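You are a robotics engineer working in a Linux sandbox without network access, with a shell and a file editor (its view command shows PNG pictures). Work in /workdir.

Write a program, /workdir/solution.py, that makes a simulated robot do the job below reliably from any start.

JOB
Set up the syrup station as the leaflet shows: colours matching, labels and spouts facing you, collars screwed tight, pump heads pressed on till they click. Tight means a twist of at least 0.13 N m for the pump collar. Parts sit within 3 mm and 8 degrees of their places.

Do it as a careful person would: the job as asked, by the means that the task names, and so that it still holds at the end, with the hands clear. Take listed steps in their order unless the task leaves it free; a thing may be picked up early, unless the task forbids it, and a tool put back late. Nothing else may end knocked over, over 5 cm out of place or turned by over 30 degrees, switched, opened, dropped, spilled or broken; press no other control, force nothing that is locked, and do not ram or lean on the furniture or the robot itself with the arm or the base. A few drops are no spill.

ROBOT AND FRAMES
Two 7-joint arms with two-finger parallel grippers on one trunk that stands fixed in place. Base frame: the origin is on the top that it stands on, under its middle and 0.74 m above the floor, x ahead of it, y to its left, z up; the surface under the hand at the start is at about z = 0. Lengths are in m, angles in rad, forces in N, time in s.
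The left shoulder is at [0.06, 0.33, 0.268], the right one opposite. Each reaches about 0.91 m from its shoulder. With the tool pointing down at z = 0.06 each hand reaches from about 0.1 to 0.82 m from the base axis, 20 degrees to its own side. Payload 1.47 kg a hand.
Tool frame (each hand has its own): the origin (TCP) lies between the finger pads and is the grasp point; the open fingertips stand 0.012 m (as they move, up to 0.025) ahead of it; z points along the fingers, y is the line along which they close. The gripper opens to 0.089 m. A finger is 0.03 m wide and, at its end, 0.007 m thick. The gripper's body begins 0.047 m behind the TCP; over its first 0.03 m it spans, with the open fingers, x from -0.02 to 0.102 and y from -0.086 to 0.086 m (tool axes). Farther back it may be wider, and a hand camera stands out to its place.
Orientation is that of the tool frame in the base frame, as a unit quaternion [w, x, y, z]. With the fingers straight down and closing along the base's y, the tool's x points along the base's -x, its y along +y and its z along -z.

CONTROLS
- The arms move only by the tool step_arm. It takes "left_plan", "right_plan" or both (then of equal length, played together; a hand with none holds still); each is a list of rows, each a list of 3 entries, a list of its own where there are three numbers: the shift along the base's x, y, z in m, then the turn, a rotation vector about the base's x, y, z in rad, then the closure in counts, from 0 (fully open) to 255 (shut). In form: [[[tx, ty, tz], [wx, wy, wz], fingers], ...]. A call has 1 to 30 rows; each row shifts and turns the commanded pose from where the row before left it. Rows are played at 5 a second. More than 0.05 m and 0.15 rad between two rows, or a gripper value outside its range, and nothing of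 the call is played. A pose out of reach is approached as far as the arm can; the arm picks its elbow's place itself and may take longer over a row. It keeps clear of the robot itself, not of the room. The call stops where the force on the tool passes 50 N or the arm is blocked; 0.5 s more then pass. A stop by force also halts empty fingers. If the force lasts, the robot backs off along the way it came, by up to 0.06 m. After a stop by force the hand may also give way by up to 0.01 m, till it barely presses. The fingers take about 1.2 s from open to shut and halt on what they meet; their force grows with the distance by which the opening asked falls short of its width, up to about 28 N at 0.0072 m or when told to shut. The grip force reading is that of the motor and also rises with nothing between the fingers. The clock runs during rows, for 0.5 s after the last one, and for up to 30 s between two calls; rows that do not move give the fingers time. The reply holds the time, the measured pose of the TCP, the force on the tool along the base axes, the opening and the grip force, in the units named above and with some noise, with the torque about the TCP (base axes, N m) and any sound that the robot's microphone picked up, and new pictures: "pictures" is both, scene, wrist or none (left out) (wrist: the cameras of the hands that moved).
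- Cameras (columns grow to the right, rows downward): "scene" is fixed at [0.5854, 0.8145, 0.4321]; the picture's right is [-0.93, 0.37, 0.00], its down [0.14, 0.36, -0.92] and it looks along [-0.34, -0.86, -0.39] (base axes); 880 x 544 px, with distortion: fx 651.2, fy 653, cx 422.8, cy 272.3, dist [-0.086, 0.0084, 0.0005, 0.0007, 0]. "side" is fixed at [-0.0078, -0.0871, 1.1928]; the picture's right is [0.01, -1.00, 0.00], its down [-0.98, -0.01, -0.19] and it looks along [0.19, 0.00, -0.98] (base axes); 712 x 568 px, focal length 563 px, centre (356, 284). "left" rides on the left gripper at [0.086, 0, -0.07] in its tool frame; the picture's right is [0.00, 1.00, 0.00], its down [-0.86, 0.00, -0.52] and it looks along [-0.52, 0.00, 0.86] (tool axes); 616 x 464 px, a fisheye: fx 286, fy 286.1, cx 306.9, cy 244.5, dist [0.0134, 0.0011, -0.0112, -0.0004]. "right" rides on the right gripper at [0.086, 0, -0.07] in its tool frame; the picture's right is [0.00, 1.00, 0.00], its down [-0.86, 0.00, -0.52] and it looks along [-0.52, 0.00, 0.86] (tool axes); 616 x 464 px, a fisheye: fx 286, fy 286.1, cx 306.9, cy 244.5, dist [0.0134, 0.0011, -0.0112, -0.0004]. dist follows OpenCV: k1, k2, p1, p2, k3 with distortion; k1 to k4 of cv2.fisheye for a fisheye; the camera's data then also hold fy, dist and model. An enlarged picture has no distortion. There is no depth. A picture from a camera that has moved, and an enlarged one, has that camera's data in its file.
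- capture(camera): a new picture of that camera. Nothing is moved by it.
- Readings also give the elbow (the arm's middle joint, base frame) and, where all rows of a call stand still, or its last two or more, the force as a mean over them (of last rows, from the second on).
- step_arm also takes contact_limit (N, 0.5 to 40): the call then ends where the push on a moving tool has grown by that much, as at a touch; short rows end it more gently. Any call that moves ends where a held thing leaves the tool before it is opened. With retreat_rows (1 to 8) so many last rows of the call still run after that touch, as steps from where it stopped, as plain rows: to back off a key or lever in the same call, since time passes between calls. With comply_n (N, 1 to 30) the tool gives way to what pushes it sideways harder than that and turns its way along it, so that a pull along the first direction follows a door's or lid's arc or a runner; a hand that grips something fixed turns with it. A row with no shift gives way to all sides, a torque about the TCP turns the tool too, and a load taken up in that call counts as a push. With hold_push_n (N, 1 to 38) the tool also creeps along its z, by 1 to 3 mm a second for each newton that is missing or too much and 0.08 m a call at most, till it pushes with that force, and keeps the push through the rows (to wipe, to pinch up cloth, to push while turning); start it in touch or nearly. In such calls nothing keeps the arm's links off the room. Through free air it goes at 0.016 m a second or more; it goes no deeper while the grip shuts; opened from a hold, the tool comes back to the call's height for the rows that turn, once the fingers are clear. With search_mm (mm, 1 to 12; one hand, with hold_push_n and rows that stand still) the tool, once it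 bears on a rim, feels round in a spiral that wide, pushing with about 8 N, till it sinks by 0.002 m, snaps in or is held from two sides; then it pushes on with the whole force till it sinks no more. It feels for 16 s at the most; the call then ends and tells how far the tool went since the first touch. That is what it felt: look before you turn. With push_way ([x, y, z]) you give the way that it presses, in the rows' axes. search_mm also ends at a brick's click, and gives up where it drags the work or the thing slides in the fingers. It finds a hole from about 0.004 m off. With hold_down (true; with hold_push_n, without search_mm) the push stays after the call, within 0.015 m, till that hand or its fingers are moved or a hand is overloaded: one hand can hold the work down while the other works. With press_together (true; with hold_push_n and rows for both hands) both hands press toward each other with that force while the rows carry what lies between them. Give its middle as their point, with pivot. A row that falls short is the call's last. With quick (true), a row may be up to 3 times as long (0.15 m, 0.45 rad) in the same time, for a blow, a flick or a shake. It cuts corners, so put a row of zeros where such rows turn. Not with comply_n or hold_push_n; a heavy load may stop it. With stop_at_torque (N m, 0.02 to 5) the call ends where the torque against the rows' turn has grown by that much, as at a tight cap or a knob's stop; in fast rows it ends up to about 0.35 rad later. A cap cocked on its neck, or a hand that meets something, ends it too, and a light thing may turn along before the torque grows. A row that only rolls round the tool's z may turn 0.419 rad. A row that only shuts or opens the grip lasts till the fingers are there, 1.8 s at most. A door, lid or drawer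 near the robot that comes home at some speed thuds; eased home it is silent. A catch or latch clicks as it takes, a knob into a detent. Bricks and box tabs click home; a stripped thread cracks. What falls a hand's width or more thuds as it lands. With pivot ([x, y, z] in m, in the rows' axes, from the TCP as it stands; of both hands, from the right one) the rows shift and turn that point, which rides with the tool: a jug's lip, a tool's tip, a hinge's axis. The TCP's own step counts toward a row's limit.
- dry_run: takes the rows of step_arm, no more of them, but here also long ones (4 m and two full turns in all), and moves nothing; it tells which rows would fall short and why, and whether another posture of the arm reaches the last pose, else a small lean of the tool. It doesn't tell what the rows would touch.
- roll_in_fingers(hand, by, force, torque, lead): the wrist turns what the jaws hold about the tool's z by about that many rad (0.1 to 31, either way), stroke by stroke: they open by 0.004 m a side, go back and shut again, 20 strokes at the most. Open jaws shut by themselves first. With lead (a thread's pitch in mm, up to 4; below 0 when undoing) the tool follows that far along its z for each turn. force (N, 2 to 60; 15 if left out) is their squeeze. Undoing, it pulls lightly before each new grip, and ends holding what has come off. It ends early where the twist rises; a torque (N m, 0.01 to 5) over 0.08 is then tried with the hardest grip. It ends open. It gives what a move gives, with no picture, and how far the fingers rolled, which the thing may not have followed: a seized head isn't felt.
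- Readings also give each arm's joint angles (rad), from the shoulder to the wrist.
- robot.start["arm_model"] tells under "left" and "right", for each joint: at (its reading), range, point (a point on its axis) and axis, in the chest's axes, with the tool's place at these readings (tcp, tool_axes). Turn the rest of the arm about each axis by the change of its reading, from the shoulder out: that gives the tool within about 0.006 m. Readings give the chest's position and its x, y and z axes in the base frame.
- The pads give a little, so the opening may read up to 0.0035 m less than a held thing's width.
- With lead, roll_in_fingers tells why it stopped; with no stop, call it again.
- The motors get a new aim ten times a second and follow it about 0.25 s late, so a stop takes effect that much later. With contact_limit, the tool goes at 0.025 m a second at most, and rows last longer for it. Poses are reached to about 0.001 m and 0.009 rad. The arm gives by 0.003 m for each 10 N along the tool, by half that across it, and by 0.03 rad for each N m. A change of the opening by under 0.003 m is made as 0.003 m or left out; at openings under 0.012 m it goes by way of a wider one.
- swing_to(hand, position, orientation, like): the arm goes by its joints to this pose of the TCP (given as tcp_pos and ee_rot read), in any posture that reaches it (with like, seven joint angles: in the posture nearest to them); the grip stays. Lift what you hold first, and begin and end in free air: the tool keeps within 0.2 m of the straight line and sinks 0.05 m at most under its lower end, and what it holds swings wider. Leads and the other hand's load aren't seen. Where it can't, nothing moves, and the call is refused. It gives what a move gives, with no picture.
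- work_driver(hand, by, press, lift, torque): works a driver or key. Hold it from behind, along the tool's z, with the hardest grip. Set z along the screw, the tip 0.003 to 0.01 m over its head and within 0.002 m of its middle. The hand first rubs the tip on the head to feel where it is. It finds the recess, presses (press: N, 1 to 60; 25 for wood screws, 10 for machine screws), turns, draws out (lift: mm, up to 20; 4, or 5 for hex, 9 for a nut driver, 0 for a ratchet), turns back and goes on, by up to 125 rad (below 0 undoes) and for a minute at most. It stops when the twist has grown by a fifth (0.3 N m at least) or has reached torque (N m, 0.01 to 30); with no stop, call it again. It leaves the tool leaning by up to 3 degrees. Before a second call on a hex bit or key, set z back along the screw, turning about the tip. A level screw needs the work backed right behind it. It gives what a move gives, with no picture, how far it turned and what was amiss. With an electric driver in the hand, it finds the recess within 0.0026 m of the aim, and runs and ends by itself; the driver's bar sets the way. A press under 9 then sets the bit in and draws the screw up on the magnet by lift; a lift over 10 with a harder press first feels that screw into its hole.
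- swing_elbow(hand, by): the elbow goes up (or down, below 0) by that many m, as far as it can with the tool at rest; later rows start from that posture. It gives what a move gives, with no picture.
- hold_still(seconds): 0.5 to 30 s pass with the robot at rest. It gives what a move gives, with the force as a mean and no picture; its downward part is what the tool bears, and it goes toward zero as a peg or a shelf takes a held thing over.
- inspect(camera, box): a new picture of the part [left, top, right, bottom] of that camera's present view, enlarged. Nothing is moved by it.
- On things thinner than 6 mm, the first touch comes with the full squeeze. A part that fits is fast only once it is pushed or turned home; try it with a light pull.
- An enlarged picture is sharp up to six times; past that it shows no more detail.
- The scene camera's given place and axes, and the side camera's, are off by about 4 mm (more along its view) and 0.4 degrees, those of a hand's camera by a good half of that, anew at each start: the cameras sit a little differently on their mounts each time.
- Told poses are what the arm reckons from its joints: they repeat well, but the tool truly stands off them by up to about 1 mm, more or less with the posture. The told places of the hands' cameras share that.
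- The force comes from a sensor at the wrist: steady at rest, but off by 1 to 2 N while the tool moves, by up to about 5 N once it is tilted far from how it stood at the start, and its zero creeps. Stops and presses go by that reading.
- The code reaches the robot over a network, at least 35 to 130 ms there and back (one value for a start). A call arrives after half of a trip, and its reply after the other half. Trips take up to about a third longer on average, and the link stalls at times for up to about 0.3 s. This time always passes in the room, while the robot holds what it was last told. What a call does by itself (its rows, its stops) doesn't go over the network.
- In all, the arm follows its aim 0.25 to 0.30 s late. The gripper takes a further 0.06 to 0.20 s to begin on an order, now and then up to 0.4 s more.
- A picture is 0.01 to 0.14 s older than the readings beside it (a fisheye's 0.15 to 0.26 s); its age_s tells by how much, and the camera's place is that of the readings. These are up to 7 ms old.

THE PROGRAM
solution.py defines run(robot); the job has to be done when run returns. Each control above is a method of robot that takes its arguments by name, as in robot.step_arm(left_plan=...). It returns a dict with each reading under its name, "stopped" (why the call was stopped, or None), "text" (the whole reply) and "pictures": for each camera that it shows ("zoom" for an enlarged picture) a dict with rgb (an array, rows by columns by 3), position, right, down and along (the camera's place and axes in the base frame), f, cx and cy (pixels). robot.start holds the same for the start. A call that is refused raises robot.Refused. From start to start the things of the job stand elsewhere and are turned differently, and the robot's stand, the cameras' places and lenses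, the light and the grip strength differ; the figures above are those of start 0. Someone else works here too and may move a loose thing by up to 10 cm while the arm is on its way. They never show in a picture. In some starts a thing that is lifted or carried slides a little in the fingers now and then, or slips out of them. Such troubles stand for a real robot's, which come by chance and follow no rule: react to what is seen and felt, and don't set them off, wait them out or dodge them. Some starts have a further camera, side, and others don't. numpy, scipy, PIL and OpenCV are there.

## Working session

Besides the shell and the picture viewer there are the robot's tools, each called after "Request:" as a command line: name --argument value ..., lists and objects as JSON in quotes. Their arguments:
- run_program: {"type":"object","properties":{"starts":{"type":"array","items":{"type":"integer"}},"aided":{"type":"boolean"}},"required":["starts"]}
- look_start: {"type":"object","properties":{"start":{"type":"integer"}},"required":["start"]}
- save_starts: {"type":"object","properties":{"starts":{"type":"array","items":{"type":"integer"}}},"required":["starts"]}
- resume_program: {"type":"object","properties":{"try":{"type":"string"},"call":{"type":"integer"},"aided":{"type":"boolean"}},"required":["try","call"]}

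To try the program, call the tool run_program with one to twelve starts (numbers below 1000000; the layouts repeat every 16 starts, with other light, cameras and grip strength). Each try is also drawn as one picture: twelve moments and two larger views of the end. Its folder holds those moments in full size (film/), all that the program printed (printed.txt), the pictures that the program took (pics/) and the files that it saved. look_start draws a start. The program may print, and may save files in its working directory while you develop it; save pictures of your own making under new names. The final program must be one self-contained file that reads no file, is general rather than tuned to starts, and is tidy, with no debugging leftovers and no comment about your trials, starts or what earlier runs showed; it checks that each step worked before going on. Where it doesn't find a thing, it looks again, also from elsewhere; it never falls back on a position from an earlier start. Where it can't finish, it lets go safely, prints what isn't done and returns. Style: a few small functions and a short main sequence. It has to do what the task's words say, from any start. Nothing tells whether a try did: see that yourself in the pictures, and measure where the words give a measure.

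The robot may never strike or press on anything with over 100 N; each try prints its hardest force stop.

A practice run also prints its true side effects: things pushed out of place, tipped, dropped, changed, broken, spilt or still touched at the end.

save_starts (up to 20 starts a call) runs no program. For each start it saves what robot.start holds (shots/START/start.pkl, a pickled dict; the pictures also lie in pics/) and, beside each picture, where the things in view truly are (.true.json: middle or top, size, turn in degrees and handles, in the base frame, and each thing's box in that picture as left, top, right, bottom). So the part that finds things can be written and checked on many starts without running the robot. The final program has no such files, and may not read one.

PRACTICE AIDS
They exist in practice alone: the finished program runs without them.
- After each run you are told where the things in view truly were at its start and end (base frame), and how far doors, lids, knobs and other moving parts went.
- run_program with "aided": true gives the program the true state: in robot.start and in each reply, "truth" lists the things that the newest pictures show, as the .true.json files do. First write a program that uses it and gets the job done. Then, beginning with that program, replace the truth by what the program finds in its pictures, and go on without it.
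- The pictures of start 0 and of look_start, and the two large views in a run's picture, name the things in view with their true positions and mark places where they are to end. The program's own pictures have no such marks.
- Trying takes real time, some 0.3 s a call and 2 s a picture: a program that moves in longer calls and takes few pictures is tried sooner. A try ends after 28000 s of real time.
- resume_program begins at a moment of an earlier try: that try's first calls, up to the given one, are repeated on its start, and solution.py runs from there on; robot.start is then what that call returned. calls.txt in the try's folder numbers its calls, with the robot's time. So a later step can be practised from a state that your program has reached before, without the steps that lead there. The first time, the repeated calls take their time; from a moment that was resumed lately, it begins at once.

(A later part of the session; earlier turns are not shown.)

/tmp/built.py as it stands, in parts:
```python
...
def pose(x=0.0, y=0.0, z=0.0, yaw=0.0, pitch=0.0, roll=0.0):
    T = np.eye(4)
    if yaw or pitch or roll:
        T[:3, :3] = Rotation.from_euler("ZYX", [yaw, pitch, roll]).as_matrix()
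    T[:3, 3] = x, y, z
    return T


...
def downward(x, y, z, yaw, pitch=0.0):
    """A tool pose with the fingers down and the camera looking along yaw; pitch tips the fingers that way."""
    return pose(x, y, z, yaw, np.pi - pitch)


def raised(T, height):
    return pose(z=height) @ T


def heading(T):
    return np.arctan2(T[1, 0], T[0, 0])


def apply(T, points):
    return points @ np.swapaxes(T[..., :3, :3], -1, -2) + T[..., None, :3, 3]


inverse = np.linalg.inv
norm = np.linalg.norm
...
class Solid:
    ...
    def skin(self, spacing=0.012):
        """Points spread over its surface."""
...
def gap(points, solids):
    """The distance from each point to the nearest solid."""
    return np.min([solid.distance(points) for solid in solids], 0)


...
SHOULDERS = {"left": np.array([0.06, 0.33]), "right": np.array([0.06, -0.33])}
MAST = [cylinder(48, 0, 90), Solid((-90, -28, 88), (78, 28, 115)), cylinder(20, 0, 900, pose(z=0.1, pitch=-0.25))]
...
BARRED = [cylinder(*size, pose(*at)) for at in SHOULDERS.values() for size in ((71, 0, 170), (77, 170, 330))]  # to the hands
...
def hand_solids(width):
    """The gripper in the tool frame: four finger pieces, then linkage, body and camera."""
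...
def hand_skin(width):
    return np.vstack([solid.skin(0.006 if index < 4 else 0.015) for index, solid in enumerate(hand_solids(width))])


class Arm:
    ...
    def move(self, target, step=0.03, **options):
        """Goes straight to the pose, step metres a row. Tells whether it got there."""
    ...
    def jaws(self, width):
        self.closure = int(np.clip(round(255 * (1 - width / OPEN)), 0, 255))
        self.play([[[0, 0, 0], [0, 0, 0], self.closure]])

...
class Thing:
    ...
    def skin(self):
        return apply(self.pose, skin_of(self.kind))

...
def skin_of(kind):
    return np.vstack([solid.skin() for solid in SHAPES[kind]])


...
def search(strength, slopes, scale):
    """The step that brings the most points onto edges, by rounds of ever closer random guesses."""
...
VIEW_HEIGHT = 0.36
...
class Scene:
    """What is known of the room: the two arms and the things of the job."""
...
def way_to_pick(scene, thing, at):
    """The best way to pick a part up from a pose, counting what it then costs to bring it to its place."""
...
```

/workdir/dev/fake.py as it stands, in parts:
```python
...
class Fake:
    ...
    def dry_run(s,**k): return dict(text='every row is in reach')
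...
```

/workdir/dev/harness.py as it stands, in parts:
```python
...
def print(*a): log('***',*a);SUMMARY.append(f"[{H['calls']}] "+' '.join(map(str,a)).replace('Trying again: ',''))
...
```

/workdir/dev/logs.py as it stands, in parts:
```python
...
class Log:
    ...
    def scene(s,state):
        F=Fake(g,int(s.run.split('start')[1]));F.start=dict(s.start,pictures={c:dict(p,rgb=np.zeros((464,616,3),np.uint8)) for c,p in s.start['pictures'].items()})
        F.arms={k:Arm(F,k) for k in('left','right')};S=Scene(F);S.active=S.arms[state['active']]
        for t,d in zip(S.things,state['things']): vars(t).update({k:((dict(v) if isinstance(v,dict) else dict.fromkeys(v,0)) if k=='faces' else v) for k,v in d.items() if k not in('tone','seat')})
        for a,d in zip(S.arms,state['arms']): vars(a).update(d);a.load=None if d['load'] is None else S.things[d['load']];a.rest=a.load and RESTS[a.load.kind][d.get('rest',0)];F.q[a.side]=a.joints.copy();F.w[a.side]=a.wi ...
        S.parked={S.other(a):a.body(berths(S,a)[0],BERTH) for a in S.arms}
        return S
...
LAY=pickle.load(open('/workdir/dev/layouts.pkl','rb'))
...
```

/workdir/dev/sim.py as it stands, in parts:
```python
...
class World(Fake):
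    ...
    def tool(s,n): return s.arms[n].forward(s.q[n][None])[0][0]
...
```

```bash
. /workdir/dev/env; cd /workdir; ls runs | tail -12; cat dev/lg; cat dev/harness.py; cat dev/logs.py; dev/lg 029_start15 90 175 | cut -c1-220 | head -120
```

```text
029_start14
029_start15
029_start4
029_start7
cal16.pkl
cal17.pkl
cal18.pkl
cal19.pkl
cal20.pkl
cal21.pkl
cal23.pkl
cal26.pkl
#!/bin/sh
# usage: lg RUN FROM TO [width]
grep -v read_label /workdir/runs/$1/log.txt | awk -F'[[ ]' -v a=$2 -v b=$3 '$2>=a && $2<=b' | sed -e 's/ cpu [0-9.]*$//' -e 's/heard: None//' -e 's/array//g' -e 's/step_arm stopped: stopped//' -e 's/  */ /g' | cut -c1-${4:-170}


# ======================================================== DEV HARNESS
import pickle, time, hashlib, traceback, base64, sys
np.set_printoptions(precision=1, suppress=True, linewidth=200)
KIND={'syrup rack':'rack','pump stand':'stand','leaflet':'leaflet','drip pan':'pan','drip grate':'grate','syrup pump':'pump','pump collar':'collar','pump head':'head'}
H=dict(calls=0,time=0,truth=[],fits=[],states={},scene=None,events=[])
def true_pose(t):
    k=KIND.get(t['name'],'bottle');T=pose(*t['centre'][:2],t['foot_top_z'][0],np.radians(t['yaw']+90))
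    if k=='head': T=T@pose(0.0225)
    if k=='pump': T=T@pose(z=0.088)
    return k,T
_print=print;LOG=open('log.txt','w');SUMMARY=[]
def log(*a): _print(f"[{H['calls']} {H['time']:.0f}s]",*a,file=LOG,flush=True)
def print(*a): log('***',*a);SUMMARY.append(f"[{H['calls']}] "+' '.join(map(str,a)).replace('Trying again: ',''))
def off_truth(thing,T):
    c=[(norm(U[:3,3]-T[:3,3]),U,t) for t in H['truth'] for k,U in [true_pose(t)] if k==thing.kind]
    if not c: return 'no truth'
    d,U,t=min(c,key=lambda x:x[0]);n=SYMMETRY.get(thing.kind,1);a=(heading(T)-heading(U)+np.pi/n)%(2*np.pi/n)-np.pi/n
    return f"err {(T-U)[:3,3]*1e3} "+(f"{np.degrees(a):.1f}deg " if n<12 else '')+(f"tilt {t['tilt']}" if t['tilt'] else '')+(' !!' if d>.003 and thing.kind!='leaflet' else '')
class Proxy:
    def __init__(s,r,start): s._r=r;s.start=start;s.Refused=r.Refused
    def __getattr__(s,name):
        f=getattr(s._r,name)
        def call(**k):
            H['calls']+=1
            try: r=f(**k)
            except s._r.Refused as e: H['calls']-=1;log('REFUSED',name,str(e)[:200],np.array(k.get('like',0))*10,np.array(k.get('position',0))*1e3);raise
            H['time']=r.get('time',H['time'])
            if 'hold_push_n' in k or name=='roll_in_fingers': log('PUSH',k.get('hold_push_n'),k.get('search_mm'),[np.array(r[a+'_tcp_pos'])*1e3 for a in('left','right') if a+'_plan' in k],[x for x in r['text'].split('\n') if not x.startswith(('left_','right_','chest','time'))],[np.array(r[a+'_contact_force']) for a in('left','right') if a+'_plan' in k])
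            if name=='swing_to' and (dev:=np.abs(np.array(r[k['hand']+'_joint angles'])-k['like']).max())>.15: log('SWING off by %.2f'%dev)
            if name=='capture' and 'truth' in r: H['truth']=r['truth']
            if r.get('stopped') or 'heard' in r or 'out of reach' in r['text'] or name=='dry_run' and 'every row' not in r['text']:
                log(name,'stopped:',str(r.get('stopped')).replace('the force on the tool changed by as much as was asked','touch').split(';')[0],'heard:',r.get('heard'),[np.array(r[a+'_contact_force']) for a in('left','right') if a+'_plan' in k and a+'_contact_force' in r],r['text'][:300] if name=='dry_run' or 'out of reach' in r['text'] else '')
            return r
        return call
def flat_solids(ss): return [(s.low,s.high,s.radius,s.at,s.profile) for s in ss]
def flat_view(v): return dict(pic={k:x for k,x in v.picture.items() if k!='rgb'},key=hashlib.md5(np.ascontiguousarray(v.picture['rgb']).tobytes()).hexdigest(),camera=v.camera,mount=v.mount,blinds=flat_solids(v.blinds))
_fit=fit
def fit(views,thing,start,freedom,others=(),pivot=None,slop=np.zeros(6)):
    r=_fit(views,thing,start,freedom,others,pivot,slop);who=[sys._getframe(i).f_code.co_name for i in range(1,7)]
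    H['fits'].append(dict(call=H['calls'],who=who,kind=thing.kind,colour=thing.colour,placed=thing.placed,views=[flat_view(v) for v in views],start=start,freedom=freedom,others=flat_solids(others),pivot=pivot,slop=slop,result=r,truth=H['truth']))
    H['last']=r
    return r
_photograph=photograph
def photograph(scene,arm):
    v=_photograph(scene,arm);H['events'].append(dict(call=H['calls'],view=flat_view(v),truth=H['truth'],who=sys._getframe(1).f_code.co_name,state=state_of(scene)));return v
_match=match
def match(*a,**k):
    H['match']=_match(*a,**k);return H['match']
_trace_spout=trace_spout
def trace_spout(*a,**k):
    H['match']=_trace_spout(*a,**k);return H['match']
_locate=locate
def locate(scene,arm,view,thing,T,*a,**k):
    ok=_locate(scene,arm,view,thing,T,*a,**k);U,share=H['match'][:2]
    log(' ',sys._getframe(1).f_code.co_name,'locate',arm.side[0],thing,'ok' if ok else 'NO',f'{share:.2f} at',U[:3,3]*1e3,'moved',(U-T)[:3,3]*1e3,off_truth(thing,U));return ok
_measure_load=measure_load
def measure_load(scene,arm,view,*a,**k):
    G=arm.grasp
    try: return _measure_load(scene,arm,view,*a,**k)
    finally:
        U=arm.load.pose;log('  load',arm.load,' '.join('%.2f'%f['result'][1] for f in H['fits'] if f['call']==H['calls'] and 'measure_load' in f['who'][:3]),'shift',(arm.grasp-G)[:3,3]*1e3,'turn',np.degrees(Rotation.from_matrix(arm.grasp[:3,:3]@G[:3,:3].T).as_rotvec()),'width %.1f'%(arm.width*1e3),off_truth(arm.load,U))
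def traced(name,before=None,after=None):
    f=globals()[name]
    def g(*a,**k):
        if before: log(name,before(*a,**k))
        t=time.process_time();r=f(*a,**k)
        if after: log(name,'->',after(r,*a,**k),'cpu %.1f'%(time.process_time()-t))
        return r
    globals()[name]=g
def way_text(w):
    if w.cost==np.inf: return 'NONE'
    T=w.at@w.grip;return f"{w.arm.side[0]} c{w.cost:.1f} pitch{np.degrees(np.arccos(min(1,-T[2,2]))):.0f} sw{w.joints[2]:.1f} sh{norm(w.hover[:2,3]-T[:2,3])*100:.0f} at {T[:3,3]*1e3}"
def state_of(S):
    ix=lambda t:None if t is None else S.things.index(t)
    return dict(things=[{k:(dict(v) if k=='faces' else v.copy() if isinstance(v,np.ndarray) else v) for k,v in vars(t).items() if k not in('base',)} for t in S.things],active=S.arms.index(S.active),
                arms=[dict(load=ix(a.load),**{k:getattr(a,k) for k in('closure','grasp','first_grasp','aim','mount','mount_error','tool','joints','width','patience')},rest=[r is a.rest for r in RESTS[a.load.kind]].index(True) if a.load else 0) for a in S.arms])
_advance=advance
def advance(scene,part):
    H['scene']=scene;H['states'][H['calls']]=state_of(scene);log('==== advance',part,scene.things.index(part),'cpu %.0f'%time.process_time(),'rss',H.get('rss'))
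    dump()
    if STOP and STOP(scene,part) or H['time']>LIMIT: raise KeyboardInterrupt
    return _advance(scene,part)
traced('go_over',lambda S,t,w,*a,**k:f'{t} {way_text(w)}')
traced('choose_view',None,lambda r,S,*a,**k:f'{S.active.side} {S.active.tool[:3,3]*1e3} yaw {np.degrees(heading(S.active.tool)):.0f}')
traced('calibrate',None,lambda r,S,a:f"{a.side} share {H['last'][1]:.2f} mount {a.mount_error[:3,3]*1e3} {Rotation.from_matrix(a.mount_error[:3,:3]).as_rotvec()*1e3} rack {off_truth(S.rack,S.rack.pose)}")
traced('read_label',None,lambda r,S,a,v,b:f"{b} faces {[round(float(x),2) for x in b.faces.values()]} "+(str([round(np.degrees(heading(inverse(true_pose(t)[1])@b.pose))) for t in H['truth'] if 'bottle' in t['name'] and norm(np.array(t['centre'][:2])-b.pose[:2,3])<.02]) if not b.faces else ''))
traced('grip',None,lambda r,a,t,x:f'width {a.width*1e3:.1f}')
traced('proud',None,lambda r,a,t:f'{t} {r*1e3:.1f} force {a.force}')
traced('slide_in',None,lambda r,a,T:f"tool-target {(a.tool-T)[:3,3]*1e3} force {a.force}")
traced('seat',None,lambda r,a,T:f"tool-target {(a.tool-T)[:3,3]*1e3} force {a.force}")
STOP=None;RESUME=None;LIMIT=3600
def dump():
    import resource
    with open('log.pkl','ab') as f: pickle.dump(dict(fits=H['fits'],events=H['events'],states=H['states'],start=H['keep']),f)
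    H.update(fits=[],events=[],states={},rss=resource.getrusage(0).ru_maxrss//1024)
_run=run
def run(robot):
    start=robot.start
    if RESUME:
        saved=pickle.loads(base64.b64decode(RESUME));start=dict(saved['start'],**{k:v for k,v in robot.start.items() if k!='pictures'});H['calls']=saved['call']
    P=Proxy(robot,start);H['truth']=start.get('truth',[])
    keep={k:v for k,v in start.items() if k!='pictures'};keep['pictures']={c:dict(p,rgb=np.zeros_like(p['rgb'])[:,:,:0]) for c,p in start['pictures'].items() if c in('left','right')}
    H['keep']=keep
    try:
        if not RESUME: return _run(P)
        S=Scene(P);st=saved['state'];S.active=S.arms[st['active']]
        for t,d in zip(S.things,st['things']): vars(t).update({k:v for k,v in d.items() if k not in('tone','seat')})
        for a,d in zip(S.arms,st['arms']): vars(a).update(d);a.load=None if d['load'] is None else S.things[d['load']];a.rest=a.load and RESTS[a.load.kind][d['rest']]
        S.parked={S.other(a):a.body(berths(S,a)[0],BERTH) for a in S.arms}
        try:
            for parts in S.steps: do_step(S,parts)
        except Stuck as e: print('Stopped:',e)
        finish(S);print('left',[str(p) for ps in S.steps for p in ps if not p.done])
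    except KeyboardInterrupt: log('stop asked')
    except Exception: print(traceback.format_exc()[-1200:])
    finally:
        dump();log('end cpu %.0f'%time.process_time());_print(' | '.join(dict((x.split('] ',1)[1],x) for x in SUMMARY).values())[-600:])
"""offline access to what the harness logged"""
import sys,os,hashlib;sys.path.insert(0,'/workdir/dev')
from fake import *
from viz import mosaic,bright,plane,cv2
g=module();globals().update({k:v for k,v in g.items() if not k.startswith('__')})
np.set_printoptions(precision=1,suppress=True,linewidth=200)
KIND={'syrup rack':'rack','pump stand':'stand','leaflet':'leaflet','drip pan':'pan','drip grate':'grate','syrup pump':'pump','pump collar':'collar','pump head':'head'}
def true_pose(t):
    k=KIND.get(t['name'],'bottle');T=pose(*t['centre'][:2],t['foot_top_z'][0],np.radians(t['yaw']+90))
    if k=='head': T=T@pose(0.0225)
    if k=='pump': T=T@pose(z=0.088)
    return k,T
def nearest(truth,kind,T):
    c=[(norm(U[:3,3]-T[:3,3]),U,t) for t in truth for k,U in [true_pose(t)] if k==kind]
    return min(c,key=lambda x:x[0]) if c else (9,None,None)
def solids_of(ss): return [Solid(*s) for s in ss]
def load_log(run):
    f=open(f'/workdir/runs/{run}/log.pkl','rb');D=pickle.load(f)
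    while True:
        try: d=pickle.load(f)
        except Exception: return D
        D['fits']+=d['fits'];D['events']+=d['events'];D['states'].update(d['states'])
class Log:
    def __init__(s,run):
        s.run=run;s.dir=f'/workdir/runs/{run}';s.__dict__.update(load_log(run))
        try: s.index=pickle.load(open(s.dir+'/index.pkl','rb'))
        except Exception:
            s.index={hashlib.md5(np.ascontiguousarray(cv2.imread(f)[:,:,::-1]).tobytes()).hexdigest():f for f in glob.glob(s.dir+'/pics/*.png')}
            pickle.dump(s.index,open(s.dir+'/index.pkl','wb'))
    def view(s,d):
        return View(dict(d['pic'],rgb=cv2.imread(s.index[d['key']])[:,:,::-1].copy()),d['camera'],solids_of(d['blinds']),d['mount'])
    def case(s,f):
        th=Thing(f['kind'],colour=f['colour']);th.placed=f['placed'];th.pose=f['result'][0]
        return [s.view(v) for v in f['views']],th,solids_of(f['others'])
    def scene(s,state):
        F=Fake(g,int(s.run.split('start')[1]));F.start=dict(s.start,pictures={c:dict(p,rgb=np.zeros((464,616,3),np.uint8)) for c,p in s.start['pictures'].items()})
        F.arms={k:Arm(F,k) for k in('left','right')};S=Scene(F);S.active=S.arms[state['active']]
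        for t,d in zip(S.things,state['things']): vars(t).update({k:((dict(v) if isinstance(v,dict) else dict.fromkeys(v,0)) if k=='faces' else v) for k,v in d.items() if k not in('tone','seat')})
        for a,d in zip(S.arms,state['arms']): vars(a).update(d);a.load=None if d['load'] is None else S.things[d['load']];a.rest=a.load and RESTS[a.load.kind][d.get('rest',0)];F.q[a.side]=a.joints.copy();F.w[a.side]=a.width
        S.parked={S.other(a):a.body(berths(S,a)[0],BERTH) for a in S.arms}
        return S
def logs(*pats): return [Log(f.split('/')[-2]) for p in pats for f in sorted(glob.glob(f'/workdir/runs/{p}*/log.pkl'))]
def show(im): cv2.imwrite('/workdir/dev/t.png',im)
def overlay(v,th,T,others=(),gamma=.8,r=14,text=''):
    im=bright(v.picture,gamma).copy();P,u,N,o=outline(v,th.kind,T,others)[:4]
    if len(u):
        near=max(1.,.0007*v.picture['f']/norm(T[:3,3]-v.eye));off,cl=nearest_edges(edge_strength(v,th.tone,u,N,o,np.ceil(1.4*near+1)))
        for a,b,c in zip(u,off,cl):
            ok=c>.5 and abs(b)<near;cv2.circle(im,tuple(int(x) for x in (a-.5)*16),r,(255,255,0) if ok else (255,0,255),-1,cv2.LINE_AA,4)
    return im
def crop(im,v,th,T,size=310,text='',k=.6):
    u=np.clip(v.project(apply(T,skin_of(th.kind))),0,v.size);c=(u.min(0)+u.max(0))/2;h=(u.max(0)-u.min(0)).max()*k
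    im=cv2.warpAffine(im,np.array([[size/2/h,0,-(c[0]-h)*size/2/h],[0,size/2/h,-(c[1]-h)*size/2/h]]),(size,size),flags=cv2.INTER_AREA)
    cv2.putText(im,text,(2,12),0,.42,(0,255,255),1);return im
import json
LAY=pickle.load(open('/workdir/dev/layouts.pkl','rb'))
def raw_view(run,name,err=np.zeros(6)):
    """a View from pics/ alone"""
    f=f'/workdir/runs/{run}/pics/{name}';p=json.load(open(f+'.json'));p['rgb']=cv2.imread(f+'.png')[:,:,::-1].copy()
    cam=camera_pose(p);M=np.eye(4);M[:3]=np.array([[0,1,0],[-.86,0,-.52],[-.52,0,.86],[.086,0,-.07]]).T;tool=cam@inverse(M)
    return View(p,cam@nudge(np.array(err)/1e3),MAST+COLUMNS+[s.moved(tool) for s in [x.grown(1.5) for x in hand_solids(OPEN)[:7]]+[PALM]])
def wide_names(run): return sorted((f.split('/')[-1][:-4] for f in glob.glob(f'/workdir/runs/{run}/pics/*.png') if 'left' in f or 'right' in f),key=lambda n:int(n.split('_')[0]))
[92 141s] grip -> width 2.9
[94 144s] ==== advance pan 7 cpu 42 rss 204
[94 144s] go_over pan l c1.5 pitch0 sw0.0 sh0 at [244.4 195.1 45.9]
[96 148s] swing_to stopped: stopped (left hand): the held thing left the tool heard: thud [] 
[96 148s] *** Trying again: the left arm was stopped on its way: stopped (left hand): the held thing left the tool; the commanded pose is now the measured one
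[96 148s] *** The pan has slipped out of the jaws.
[97 150s] ==== advance pan 7 cpu 43 rss 204
[100 151s] look_for locate l pan ok 0.61 at [273.5 141.2 10. ] moved [-0.7 -2.5 0. ] err [ 1.5 -4.8 -6. ] 0.1deg !!
[100 151s] go_over pan r c0.0 pitch0 sw0.0 sh0 at [273.5 141.2 52. ]
[115 181s] reach locate r rack ok 0.70 at [311.4 148.9 0. ] moved [-1.8 -1.7 0. ] err [-0.6 -1.1 0. ] 0.2deg 
[119 188s] in row 12 (right hand): touch [([0.5, 0.1, 0.1])] 
[119 188s] proud -> pan 5.1 force [0.5 0.1 0.1]
[120 193s] PUSH 6 3 [([269.9, 142.8, 37.9])] ["right joints allow a turn about the tool's z of: [3.491, -3.84]", 'the right tool went since the first touch: [-0.0024, 0.0
[120 193s] in row 1 (right hand): it sank and bears again, or is held from two sides [([ 0. , -0.1, 0.5])] 
[122 196s] in row 9 (right hand): touch [([ 0.5, -0.3, 0.2])] 
[122 196s] proud -> pan -1.0 force [ 0.5 -0.3 0.2]
[124 200s] ==== advance grate 6 cpu 44 rss 204
[124 200s] go_over grate l c1.9 pitch0 sw0.0 sh0 at [270.6 552.8 31.8]
[129 212s] SWING off by 0.16
[139 228s] reach locate l grate ok 0.88 at [279.5 476.6 0. ] moved [ 2.5 -1.5 0. ] err [ 1.5 -0.4 0. ] 0.7deg 
[143 233s] grip -> width 44.5
[145 238s] ==== advance grate 6 cpu 45 rss 204
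[145 238s] go_over grate l c0.2 pitch0 sw0.0 sh0 at [268.8 64.7 56.3]
[151 242s] load grate 0.86 0.84 0.83 0.77 0.70 0.86 shift [-0.6 -0. -0.3] turn [-0. 0. 0.1] width 43.9 err [0.4 0.6 1.2] 0.8deg tilt 1
[156 251s] load grate 0.71 0.69 0.81 0.81 0.78 0.48 0.44 0.71 shift [ 0.8 -0.3 1.2] turn [-0.1 1. 0.1] width 43.9 err [-0. 0.3 0.2] 0.7deg 
[157 251s] line_up locate l rack ok 0.77 at [312.4 151.2 0. ] moved [1. 2.2 0. ] err [0.4 1.2 0. ] 0.5deg 
[161 254s] load grate 0.72 0.72 0.74 0.77 0.66 0.56 0.41 0.85 shift [ 0.2 -0.1 -0.5] turn [-0. -0. -0.] width 43.9 err [0.7 0.3 1.3] 0.2deg tilt 1
[162 254s] line_up locate l rack ok 0.71 at [312.7 151.1 0. ] moved [ 0.3 -0. 0. ] err [0.7 1.1 0. ] 0.5deg 
[167 266s] slide_in -> tool-target [-0.2 2.4 3. ] force [-0.3 -0.1 1.6]
[170 270s] ==== advance grate 6 cpu 47 rss 204
[170 270s] go_over grate r c0.0 pitch0 sw0.0 sh0 at [272.9 141.6 72. ]
[173 276s] SWING off by 0.20
[175 280s] SWING off by 0.24
```

```bash
. /workdir/dev/env; cd /workdir; dev/lg 029_start15 175 260 | head -50; python - <<'E'
import sys;sys.path.insert(0,'dev')
from logs import *
L=Log('029_start15')
for c in sorted(L.states)[:9]:
    S=L.scene(L.states[c]);pan=S.steps[0][0];gr=S.steps[1][0]
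    R=inverse(S.rack.pose)
    print(c,'rack',S.rack.pose[:3,3]*1e3,np.degrees(heading(S.rack.pose)),'pan in rack',None if pan.pose is None else ((R@pan.pose)[:3,3]*1e3,round(np.degrees(heading(R@pan.pose)),1)),pan.placed,'grate',None if gr.pose is None else ((R@gr.pose)[:3,3]*1e3,round(np.degrees(heading(R@gr.pose)),1)))
for e in L.events:
    if 90<e['call']<230:
        print(e['call'],e['who'],[(t['name'],np.array(t['centre'])*1e3,t['yaw'],t['tilt']) for t in e['truth'] if t['name'] in('syrup rack','drip pan','drip grate')])
E
```

```text
[175 280s] SWING off by 0.24
[185 299s] reach locate r rack ok 0.75 at [311.4 149.5 0. ] moved [-1.2 -1.6 0. ] err [-0.6 -0.5 0. ] 0.1deg 
[189 305s] in row 5 (right hand): touch [([0.5, 0. , 0.6])] 
[189 305s] proud -> grate 10.8 force [0.5 0. 0.6]
[190 322s] PUSH 6 3 [([274.5, 139.5, 65.6])] ["right joints allow a turn about the tool's z of: [3.491, -3.84]", 'the right tool went since the first touch: [0.0022, -0.0
[192 325s] in row 7 (right hand): touch [([ 0.4, -0.3, 0.6])] 
[192 325s] proud -> grate 6.6 force [ 0.4 -0.3 0.6]
[193 342s] PUSH 6 5 [([272.4, 136.1, 65.9])] ["right joints allow a turn about the tool's z of: [3.491, -3.84]", 'the right tool went since the first touch: [-0.0013, -0.
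[195 345s] in row 6 (right hand): touch [([ 0.9, -0.1, -0.1])] 
[195 345s] proud -> grate 6.9 force [ 0.9 -0.1 -0.1]
[195 345s] *** Trying again: the grate does not lie flat
[197 348s] ==== advance grate 6 cpu 49 rss 204
[197 348s] go_over grate NONE
[197 348s] *** Trying again: there is no room to handle the grate
[197 348s] ==== advance grate 6 cpu 49 rss 204
[197 348s] go_over grate NONE
[197 348s] *** Trying again: there is no room to handle the grate
[197 348s] ==== advance grate 6 cpu 50 rss 204
[197 348s] go_over grate NONE
[197 348s] *** Trying again: there is no room to handle the grate
[197 348s] ==== advance grate 6 cpu 50 rss 204
[197 348s] go_over grate NONE
[197 348s] *** Trying again: there is no room to handle the grate
[197 348s] ==== advance grate 6 cpu 51 rss 204
[197 348s] go_over grate NONE
[197 348s] *** Trying again: there is no room to handle the grate
[197 348s] ==== advance grate 6 cpu 51 rss 204
[197 348s] go_over grate NONE
[197 348s] *** Trying again: there is no room to handle the grate
[197 348s] ==== advance grate 6 cpu 51 rss 204
[197 348s] go_over grate NONE
[197 348s] *** Trying again: there is no room to handle the grate
[197 348s] ==== advance grate 6 cpu 52 rss 204
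[197 348s] go_over grate NONE
[197 348s] *** Trying again: there is no room to handle the grate
[197 348s] ==== advance grate 6 cpu 52 rss 204
[197 348s] go_over grate NONE
[197 348s] *** Trying again: there is no room to handle the grate
[197 348s] ==== advance grate 6 cpu 53 rss 204
[197 348s] go_over grate NONE
[197 348s] *** Trying again: there is no room to handle the grate
[197 348s] ==== advance grate 6 cpu 53 rss 204
[197 348s] go_over grate NONE
[197 348s] *** Trying again: there is no room to handle the grate
[197 348s] ==== advance grate 6 cpu 54 rss 204
[197 348s] go_over grate NONE
[197 348s] *** Trying again: there is no room to handle the grate
[197 348s] ==== advance grate 6 cpu 54 rss 204
[197 348s] go_over grate NONE
[197 348s] *** Trying again: there is no room to handle the grate
42 rack [313.3 150.6   0. ] 0.4257356942406889 pan in rack None False grate None
94 rack [313.3 150.6   0. ] 0.4257356942406889 pan in rack (array([-113.8,  332.9,  204.9]), np.float64(0.2)) False grate (array([-33.8, 327.7,   0. ]), np.float64(4.5))
97 rack [313.3 150.6   0. ] 0.4257356942406889 pan in rack (array([-43.8,  -0.5, 205.6]), np.float64(-0.0)) False grate (array([-33.8, 327.7,   0. ]), np.float64(4.5))
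124 rack [311.4 148.9   0. ] 0.1667054718977732 pan in rack (array([-39.9,  -9.1,  10. ]), np.float64(-2.3)) True grate (array([-33.4, 329.3,   0. ]), np.float64(4.7))
145 rack [311.4 148.9   0. ] 0.1667054718977732 pan in rack (array([-39.9,  -9.1,  10. ]), np.float64(-2.3)) True grate (array([-33.4, 328.7, 204.5]), np.float64(4.9))
170 rack [312.7 151.1   0. ] 0.5165395278161414 pan in rack (array([-39.9,  -9.1,  10. ]), np.float64(-2.3)) True grate (array([-39.9,  -9.1,  14. ]), np.float64(-2.3))
197 rack [311.4 149.5   0. ] 0.10186636038055141 pan in rack (array([-39.9,  -9.1,  10. ]), np.float64(-2.3)) True grate (array([-39.9,  -9.1,  24.5]), np.float64(-2.3))
99 survey [('drip pan', array([272., 146.,  24.]), -92.0, 0), ('drip grate', array([278., 477.,  10.]), -86.0, 0), ('syrup rack', array([312., 150.,  21.]), -90.0, 0)]
111 go_over [('drip pan', array([272., 146.,  24.]), -92.0, 0), ('drip grate', array([278., 477.,  10.]), -86.0, 0), ('syrup rack', array([312., 150.,  21.]), -90.0, 0)]
115 reach [('drip pan', array([272., 146.,  24.]), -92.0, 0), ('drip grate', array([278., 477.,  10.]), -86.0, 0), ('syrup rack', array([312., 150.,  21.]), -90.0, 0)]
134 go_over [('drip pan', array([269., 150.,  18.]), -90.0, 0), ('drip grate', array([278., 477.,  10.]), -86.0, 0)]
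138 reach [('drip pan', array([269., 150.,  18.]), -90.0, 0), ('drip grate', array([278., 477.,  10.]), -86.0, 0), ('syrup rack', array([312., 150.,  21.]), -90.0, 0)]
150 go_over [('drip pan', array([269., 150.,  18.]), -90.0, 0), ('drip grate', array([271., 139., 215.]), 87.0, 1), ('syrup rack', array([312., 150.,  21.]), -90.0, 0)]
155 line_up [('drip pan', array([269., 150.,  18.]), -90.0, 0), ('drip grate', array([272., 139.,  59.]), 87.0, 0), ('syrup rack', array([312., 150.,  21.]), -90.0, 0)]
160 line_up [('drip pan', array([269., 150.,  18.]), -90.0, 0), ('drip grate', array([272., 141.,  61.]), 88.0, 1), ('syrup rack', array([312., 150.,  21.]), -90.0, 0)]
181 go_over [('drip pan', array([269., 151.,  18.]), -90.0, 0), ('drip grate', array([272., 143.,  36.]), 88.0, 0), ('syrup rack', array([312., 150.,  21.]), -90.0, 0)]
185 reach [('drip pan', array([269., 151.,  18.]), -90.0, 0), ('drip grate', array([272., 143.,  36.]), 88.0, 0), ('syrup rack', array([312., 150.,  21.]), -90.0, 0)]
```

```bash
. /workdir/dev/env; cd /workdir; grep -n "dry_run\|go_over green head" runs/029_start13/log.txt | cut -c1-420 | head -14; python - <<'E'
import sys;sys.path.insert(0,'dev')
from logs import *
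for l in range(16):
    out=[]
    for k,c,T in LAY[l]:
        if k in('head','collar','bottle','pan','grate'):
            sk=apply(T,skin_of(k))
            d=min(norm(T[:2,3]-s) for s in SHOULDERS.values())
            if d<.135 or norm(T[:2,3])<.13:
                s=min(SHOULDERS.values(),key=lambda s:norm(T[:2,3]-s));r=T[:2,3]-s
                out.append(f"{c or ''} {k} d{d*1e3:.0f} m{norm(T[:2,3])*1e3:.0f} spout-vs-radial {np.degrees((heading(T)+np.pi-np.arctan2(r[1],r[0])+np.pi)%(2*np.pi)-np.pi):.0f} up{T[2,2]:.0f}")
    print(l,out)
E
```

```text
274:[756 1342s] go_over green head r c5.2 pitch40 sw0.0 sh5 at [111.5 233.6  42.4]
275:[767 1369s] dry_run stopped: None heard: None [] right hand would fall short: row 6 (row 6: the arm would meet the robot's body; short by 0.015 m and 0.0 rad; no clear posture reaches the last pose from here; it does with the tool turned by [0.175, -0.105, -0.175] rad about the base axes)
306:[836 1469s] go_over green head l c4.9 pitch40 sw0.0 sh5 at [111.5 233.6  42.4]
307:[839 1473s] dry_run stopped: None heard: None [] left hand would fall short: row 7, 8, 9 (row 7: the arm would meet the robot's body; short by 0.022 m and 0.0 rad; no clear posture reaches the last pose from here; it does with the tool turned by [-0.14, -0.227, 0.0] rad about the base axes)
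310:[839 1473s] go_over green head r c5.2 pitch40 sw0.0 sh5 at [111.5 233.6  42.4]
312:[849 1494s] dry_run stopped: None heard: None [] right hand would fall short: row 7, 8, 9 (row 7: the arm would meet the robot's body; short by 0.021 m and 0.0 rad; no clear posture reaches the last pose from here; it does with the tool turned by [0.017, -0.227, -0.122] rad about the base axes)
342:[924 1599s] go_over green head l c4.9 pitch40 sw0.0 sh5 at [111.5 233.6  42.4]
343:[927 1606s] dry_run stopped: None heard: None [] left hand would fall short: row 7, 8, 9 (row 7: the arm would meet the robot's body; short by 0.021 m and 0.0 rad; no clear posture reaches the last pose from here; it does with the tool turned by [-0.14, -0.227, 0.0] rad about the base axes)
346:[927 1606s] go_over green head r c5.2 pitch40 sw0.0 sh5 at [111.5 233.6  42.4]
347:[936 1626s] dry_run stopped: None heard: None [] right hand would fall short: row 7 (row 7: the arm would meet the robot's body; short by 0.021 m and 0.0 rad; no clear posture reaches the last pose from here; it does with the tool turned by [0.017, -0.227, -0.122] rad about the base axes)
350:[936 1626s] go_over green head r c6.5 pitch40 sw0.0 sh5 at [111.5 233.6  42.4]
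351:[939 1628s] dry_run stopped: None heard: None [] right hand would fall short: row 7 (row 7: the arm would meet the robot's body; short by 0.021 m and 0.0 rad; no clear posture reaches the last pose from here; it does with the tool turned by [0.017, -0.227, -0.122] rad about the base axes)
354:[939 1628s] go_over green head l c6.6 pitch40 sw0.0 sh5 at [111.5 233.6  42.4]
355:[948 1647s] dry_run stopped: None heard: None [] left hand would fall short: row 7, 8, 9 (row 7: the arm would meet the robot's body; short by 0.021 m and 0.0 rad; no clear posture reaches the last pose from here; it does with the tool turned by [-0.14, -0.227, 0.0] rad about the base axes)
0 [' pan d124 m236 spout-vs-radial 163 up1', ' collar d266 m105 spout-vs-radial 155 up1']
1 []
2 [' collar d95 m316 spout-vs-radial 145 up1']
3 ['green bottle d225 m113 spout-vs-radial -10 up1']
4 []
5 ['red head d232 m117 spout-vs-radial -64 up1', ' collar d111 m247 spout-vs-radial -4 up1']
6 [' collar d120 m414 spout-vs-radial -179 up1', 'red head d262 m94 spout-vs-radial -178 up1']
7 ['yellow bottle d128 m219 spout-vs-radial 91 up1']
8 [' collar d95 m250 spout-vs-radial -154 up1', ' collar d277 m94 spout-vs-radial 58 up1']
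9 [' collar d247 m117 spout-vs-radial 177 up1', 'red head d129 m327 spout-vs-radial -76 up1']
10 [' collar d111 m245 spout-vs-radial 49 up1']
11 [' pan d300 m99 spout-vs-radial -97 up1', ' collar d309 m97 spout-vs-radial -47 up1', 'red head d119 m453 spout-vs-radial -24 up1']
12 [' collar d128 m417 spout-vs-radial 39 up1']
13 [' collar d94 m428 spout-vs-radial 50 up1', 'red head d101 m261 spout-vs-radial -129 up1', ' collar d261 m103 spout-vs-radial -27 up1']
14 [' collar d124 m241 spout-vs-radial 82 up1', 'red head d276 m87 spout-vs-radial -142 up1']
15 [' collar d123 m459 spout-vs-radial 101 up1']
```

```bash
. /workdir/dev/env; cd /workdir; cat dev/build.sh dev/resume.py dev/ed.py dev/drop.py; cat > /tmp/a.py <<'E'
import sys;sys.path.insert(0,'dev')
from logs import *
L=Log('029_start13')
S=L.scene(L.states[756]);h=[t for t in S.things if t.kind=='head' and t.colour=='green'][0]
print(h.pose[:3,3]*1e3,np.degrees(heading(h.pose)))
w=way_to_pick(S,h,h.pose);T=w.at@w.grip
np.set_printoptions(precision=2)
print(T,w.hover[:3,3])
for i,s in enumerate(hand_solids(.046)):
    P=apply(T,s.skin(.005));r=norm(P[:,:2]-SHOULDERS['left'],axis=1);print(i,'col r',r.min()*1e3,'z',P[r.argmin(),2]*1e3,'minz',P[:,2].min()*1e3, 'mast',gap(P,MAST).min()*1e3)
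E
python /tmp/a.py; grep -h "dry_run" runs/0[12]*/log.txt | cut -c1-200 | sed 's/^\[[^]]*\]//' | sort | uniq -c | sort -rn | head -20
```

```text
#!/bin/sh
cd /workdir && cat src/[0-9]*.py "$@" > solution.py && python -c "import ast;ast.parse(open('solution.py').read())" && wc -l solution.py
"""usage: resume.py RUN CALL  -> /tmp/resume.py (append after harness)"""
import sys,pickle,base64
from logs import load_log
d=load_log(sys.argv[1]);c=int(sys.argv[2]);st=d['states'][c]
for t in st['things']: t['faces']=t['faces'] if isinstance(t['faces'],dict) else dict.fromkeys(t['faces'],0)
open('/tmp/resume.py','w').write('RESUME=%r\n'%base64.b64encode(pickle.dumps(dict(start=d['start'],call=c,state=st))))
def sub(f,a,b):
    f='/workdir/src/'+[x for x in __import__('os').listdir('/workdir/src') if x.startswith(str(f))][0] if isinstance(f,int) else f
    s=open(f).read();assert s.count(a)==1,(f,a,s.count(a));open(f,'w').write(s.replace(a,b))
def between(f,a,b,new):
    f='/workdir/src/'+[x for x in __import__('os').listdir('/workdir/src') if x.startswith(str(f))][0] if isinstance(f,int) else f
    s=open(f).read();i=s.index(a);j=s.index(b,i+1) if b else len(s);open(f,'w').write(s[:i]+new+s[j:])

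# ---- dev: lets each part of the kinds in DROP fall once, from a random height of its first lift
DROPPED=set();_withdraw=withdraw;DR=np.random.default_rng()
def withdraw(arm):
    t=arm.load
    if t and arm.way_out and t not in DROPPED and upright(arm.rest.pose) and DR.random()<DROP.get(t.kind,0):
        h=DR.uniform(*dict(bottle=(.025,.07),pump=(.03,.15)).get(t.kind,(.03,.13)));log('DROP',t,'from %.0f'%(h*1e3))
        arm.move(raised(arm.aim,h),.01);c=arm.closure;arm.jaws(arm.rest.hold.opening);arm.jaws(max(arm.rest.hold.width-.012,0))
    if t: DROPPED.add(t)
    _withdraw(arm)
     25  dry_run stopped: None heard: None [] left hand would fall short: row 7, 8, 9 (row 7: the arm would meet the robot's body; short by 0.021 m and 0.0 rad; no clear posture reaches the last p
      9  dry_run stopped: None heard: None [] right hand would fall short: row 7, 8, 9 (row 7: the arm would meet the robot's body; short by 0.022 m and 0.0 rad; no clear posture reaches the last 
      6  dry_run stopped: None heard: None [] right hand would fall short: row 7 (row 7: the arm would meet the robot's body; short by 0.021 m and 0.0 rad; no clear posture reaches the last pose f
      5  dry_run stopped: None heard: None [] left hand would fall short: row 7, 8, 9 (row 7: the arm would meet the robot's body; short by 0.021 m and 0.0 rad; no clear posture reaches the last po
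      4  dry_run stopped: None heard: None [] right hand would fall short: row 7 (row 7: the arm would meet the robot's body; short by 0.021 m and 0.0 rad; no clear posture reaches the last pose fr
      3  dry_run stopped: None heard: None [] right hand would fall short: row 7 (row 7: the arm would meet the robot's body; short by 0.018 m and 0.0 rad; no clear posture reaches the last pose f
      3  dry_run stopped: None heard: None [] right hand would fall short: row 7 (row 7: the arm would meet the robot's body; short by 0.017 m and 0.0 rad; no clear posture reaches the last pose f
      2  dry_run stopped: None heard: None [] right hand would fall short: row 7, 8, 9 (row 7: the arm would meet the robot's body; short by 0.021 m and 0.0 rad; no clear posture reaches the last 
      1  dry_run stopped: None heard: None [] right hand would fall short: row 9 (row 9: the arm would meet the robot's body; short by 0.017 m and 0.0 rad; no clear posture reaches the last pose fro
      1  dry_run stopped: None heard: None [] right hand would fall short: row 7, 8, 9 (row 7: the arm would meet the robot's body; short by 0.022 m and 0.0 rad; no clear posture reaches the last p
      1  dry_run stopped: None heard: None [] right hand would fall short: row 7, 8, 9 (row 7: the arm would meet the robot's body; short by 0.021 m and 0.0 rad; no clear posture reaches the last p
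      1  dry_run stopped: None heard: None [] right hand would fall short: row 7 (row 7: the arm would meet the robot's body; short by 0.019 m and 0.0 rad; no clear posture reaches the last pose fr
      1  dry_run stopped: None heard: None [] right hand would fall short: row 7 (row 7: the arm would meet the robot's body; short by 0.019 m and 0.0 rad; no clear posture reaches the last pose f
      1  dry_run stopped: None heard: None [] right hand would fall short: row 6 (row 6: the arm would meet the robot's body; short by 0.015 m and 0.0 rad; no clear posture reaches the last pose fr
      1  dry_run stopped: None heard: None [] left hand would fall short: row 7, 8, 9 (row 7: the arm would meet the robot's body; short by 0.022 m and 0.0 rad; no clear posture reaches the last po
      1  dry_run stopped: None heard: None [] left hand would fall short: row 7, 8, 9 (row 7: the arm would meet the robot's body; short by 0.022 m and 0.0 rad; no clear posture reaches the last pTraceback (most recent call last):
  File "/tmp/a.py", line 4, in <module>
    S=L.scene(L.states[756]);h=[t for t in S.things if t.kind=='head' and t.colour=='green'][0]
              ~~~~~~~~^^^^^
KeyError: 756
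```

```bash
. /workdir/dev/env; cd /workdir; cat > /tmp/a.py <<'E'
import sys;sys.path.insert(0,'dev')
from logs import *
L=Log('029_start13');c=min(k for k in L.states if k>=740);print(sorted(k for k in L.states if 700<k<900))
S=L.scene(L.states[c]);h=[t for t in S.things if t.kind=='head' and t.colour=='green'][0]
print(h.pose[:3,3]*1e3,np.degrees(heading(h.pose)))
w=way_to_pick(S,h,h.pose);T=w.at@w.grip
np.set_printoptions(precision=2)
print(T,w.hover[:3,3])
for i,s in enumerate(hand_solids(.046)):
    P=apply(T,s.skin(.005));r=norm(P[:,:2]-SHOULDERS['left'],axis=1);print(i,'col r %.0f z %.0f minz %.0f mast %.0f'%(r.min()*1e3,P[r.argmin(),2]*1e3,P[:,2].min()*1e3,gap(P,MAST).min()*1e3))
E
python /tmp/a.py
```

```text
[718, 738, 753, 767, 784, 804, 836, 839, 849, 873]
[102.6 239.4   0. ] -12.768447075256057
[[ 0.64 -0.54 -0.54  0.11]
 [-0.41 -0.84  0.35  0.23]
 [-0.64  0.   -0.76  0.04]
 [ 0.    0.    0.    1.  ]] [0.16 0.23 0.24]
0 col r 73 z 35 minz 15 mast 233
1 col r 79 z 44 minz 25 mast 223
2 col r 103 z 35 minz 15 mast 181
3 col r 109 z 44 minz 25 mast 167
4 col r 105 z 73 minz 57 mast 219
5 col r 130 z 73 minz 57 mast 148
6 col r 119 z 82 minz 72 mast 123
7 col r 105 z 97 minz 60 mast 139
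8 col r 111 z 148 minz 128 mast 177
9 col r 188 z 100 minz 73 mast 185
10 col r 191 z 40 minz 16 mast 178
```

```bash
. /workdir/dev/env; cd /workdir; cat > /tmp/exp.py <<'E'

def run(robot):
    import re
    S=Scene(robot);arm=S.arms[0]
    for a in S.arms: a.move(raised(a.tool,max(VIEW_HEIGHT-a.tool[2,3],0)))
    arm.jaws(0.046)
    def dry(T,label):
        top=raised(T,0.2)
        rows=[]
        for A,B in ((arm.aim,top),(top,T)):
            n=4 if A is arm.aim else 8
            sh=(B[:3,3]-A[:3,3])/n;sp=Rotation.from_matrix(B[:3,:3]@A[:3,:3].T).as_rotvec()/n
            rows+=[[sh.tolist(),sp.tolist(),arm.closure]]*n
        t=robot.dry_run(left_plan=rows)['text']
        m=re.search(r"short: (.*?) \((row \d+: .*?); short by ([\d.]+) m",t)
        print(label,'OK' if 'every row' in t else (m.group(1),m.group(2)[-22:],m.group(3)) if m else t[:200],flush=True)
    yaw0=np.arctan2(0.41,-0.64)
    for x,y in ((0.1115,0.2336),(0.14,0.2),(0.25,0.1),(0.4,0.1),(0.5,0.2)):
        for p in (0.7,0.55,0.4):
            dry(downward(x,y,0.0424,yaw0,p),f'{x} {y} p{p}')
    # radial scan round the column: camera outward, hand upright or leaning away
    for ang in (-65,):
        a=np.radians(ang)
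        for off in (0,30,45,60,90):
            for p in (0,0.25,0.4,0.55):
                for r in (0.085,0.095,0.105,0.12):
                    T=downward(0.06+r*np.cos(a),0.33+r*np.sin(a),0.04,a+np.pi+np.radians(off),p)
                    mine=gap(apply(T,hand_skin(0.046)),BARRED).min()
                    if -0.02<mine<0.02: dry(T,f'off{off} p{p} r{r} mine {mine*1e3:.0f}')
print=__builtins__['print'] if isinstance(__builtins__,dict) else __builtins__.print
E
dev/build.sh /tmp/exp.py
```

```text
1691 solution.py
```

Request:
run_program --starts '[13]' --aided true

```text
start 13: the program ran to its end; ended at 8 s after 59 calls; force stops 0; side effects: none; picture: runs/030_start13/film.png
truly, at the start (base frame, m): drip pan middle [0.2, 0.566, 0.008], turned -88.0 degrees; drip grate middle [0.277, 0.57, 0.01], turned -90.0 degrees; small grenadine bottle middle [0.353, 0.476, 0.061], turned -86.0 degrees; syrup pump middle [0.335, 0.031, 0.076], turned -98.0 degrees; small mint bottle middle [0.446, 0.394, 0.061], turned 180.0 degrees; syrup pump middle [0.325, -0.043, 0.076], turned -98.0 degrees; small lemon bottle middle [0.479, 0.605, 0.061], turned 24.0 degrees; syrup pump middle [0.314, -0.118, 0.076], turned -98.0 degrees; pump collar middle [0.093, 0.418, 0.009], turned -151.0 degrees; pump head middle [0.292, -0.245, 0.014], turned -91.0 degrees; pump collar middle [0.183, 0.167, 0.009], turned 18.0 degrees; pump head middle [0.082, 0.244, 0.014], turned -103.0 degrees; pump collar middle [0.076, 0.069, 0.009], turned -23.0 degrees; pump head middle [0.039, 0.139, 0.014], turned -89.0 degrees; pump stand middle [0.26, -0.034, 0.05], turned -98.0 degrees; syrup rack middle [0.312, 0.25, 0.021], turned -90.0 degrees
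truly, at the end (base frame, m): drip pan middle [0.2, 0.566, 0.008], turned -88.0 degrees; drip grate middle [0.277, 0.57, 0.01], turned -90.0 degrees; small grenadine bottle middle [0.353, 0.476, 0.061], turned -86.0 degrees; syrup pump middle [0.335, 0.031, 0.076], turned -98.0 degrees; small mint bottle middle [0.446, 0.394, 0.061], turned 180.0 degrees; syrup pump middle [0.325, -0.043, 0.076], turned -98.0 degrees; small lemon bottle middle [0.479, 0.605, 0.061], turned 24.0 degrees; syrup pump middle [0.314, -0.118, 0.076], turned -98.0 degrees; pump collar middle [0.093, 0.418, 0.009], turned -151.0 degrees; pump head middle [0.292, -0.245, 0.014], turned -91.0 degrees; pump collar middle [0.183, 0.167, 0.009], turned 18.0 degrees; pump head middle [0.082, 0.244, 0.014], turned -103.0 degrees; pump collar middle [0.076, 0.069, 0.009], turned -23.0 degrees; pump head middle [0.039, 0.139, 0.014], turned -89.0 degrees; pump stand middle [0.26, -0.034, 0.05], turned -98.0 degrees; leaflet middle [0.61, 0.305, 0.133], turned -88.0 degrees
e 1 ('row 3, 4, 5, 6, 7, 8, 9, 10, 11, 12', " meet the robot's body", '0.079')
off30 p0.4 r0.12 mine 16 ('row 3, 4, 5, 6, 7, 8, 9, 10, 11, 12', " meet the robot's body", '0.077')
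off30 p0.55 r0.095 mine -11 ('row 3, 4, 5, 6, 7, 8, 9, 10, 11, 12', " meet the robot's body", '0.08')
off30 p0.55 r0.105 mine -1 ('row 3, 4, 5, 6, 7, 8, 9, 10, 11, 12', " meet the robot's body", '0.078')
off30 p0.55 r0.12 mine 14 ('row 3, 4, 5, 6, 7, 8, 9, 10, 11, 12', '(1 is at the shoulder)', '0.075')
off45 p0 r0.12 mine -6 ('row 3, 4, 5, 6, 7, 8, 9, 10, 11, 12', " meet the robot's body", '0.085')
off45 p0.25 r0.095 mine -15 ('row 3, 4, 5, 6, 7, 8, 9, 10, 11, 12', " meet the robot's body", '0.086')
off45 p0.25 r0.105 mine -5 ('row 3, 4, 5, 6, 7, 8, 9, 10, 11, 12', " meet the robot's body", '0.085')
off45 p0.25 r0.12 mine 9 ('row 3, 4, 5, 6, 7, 8, 9, 10, 11, 12', " meet the robot's body", '0.079')
off45 p0.4 r0.095 mine -13 ('row 3, 4, 5, 6, 7, 8, 9, 10, 11, 12', " meet the robot's body", '0.084')
off45 p0.4 r0.105 mine -3 ('row 3, 4, 5, 6, 7, 8, 9, 10, 11, 12', " meet the robot's body", '0.082')
off45 p0.4 r0.12 mine 12 ('row 3, 4, 5, 6, 7, 8, 9, 10, 11, 12', " meet the robot's body", '0.075')
off45 p0.55 r0.095 mine -14 ('row 3, 4, 5, 6, 7, 8, 9, 10, 11, 12', " meet the robot's body", '0.082')
off45 p0.55 r0.105 mine -5 ('row 3, 4, 5, 6, 7, 8, 9, 10, 11, 12', " meet the robot's body", '0.08')
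off45 p0.55 r0.12 mine 10 ('row 3, 4, 5, 6, 7, 8, 9, 10, 11, 12', '(1 is at the shoulder)', '0.076')
off60 p0 r0.12 mine -10 ('row 3, 4, 5, 6, 7, 8, 9, 10, 11, 12', " meet the robot's body", '0.084')
off60 p0.25 r0.105 mine -12 ('row 3, 4, 5, 6, 7, 8, 9, 10, 11, 12', " meet the robot's body", '0.081')
off60 p0.25 r0.12 mine 0 ('row 3, 4, 5, 6, 7, 8, 9, 10, 11, 12', " meet the robot's body", '0.08')
off60 p0.4 r0.095 mine -16 ('row 3, 4, 5, 6, 7, 8, 9, 10, 11, 12', " meet the robot's body", '0.084')
off60 p0.4 r0.105 mine -6 ('row 3, 4, 5, 6, 7, 8, 9, 10, 11, 12', " meet the robot's body", '0.078')
off60 p0.4 r0.12 mine 7 ('row 3, 4, 5, 6, 7, 8, 9, 10, 11, 12', " meet the robot's body", '0.075')
off60 p0.55 r0.095 mine -16 ('row 3, 4, 5, 6, 7, 8, 9, 10, 11, 12', " meet the robot's body", '0.081')
off60 p0.55 r0.105 mine -6 ('row 3, 4, 5, 6, 7, 8, 9, 10, 11, 12', '(1 is at the shoulder)', '0.078')
off60 p0.55 r0.12 mine 9 ('row 3, 4, 5, 6, 7, 8, 9, 10, 11, 12', '(1 is at the shoulder)', '0.08')
off90 p0.55 r0.12 mine -19 ('row 4, 5, 6, 7, 8, 9, 10, 11, 12', " meet the robot's body", '0.04')
```

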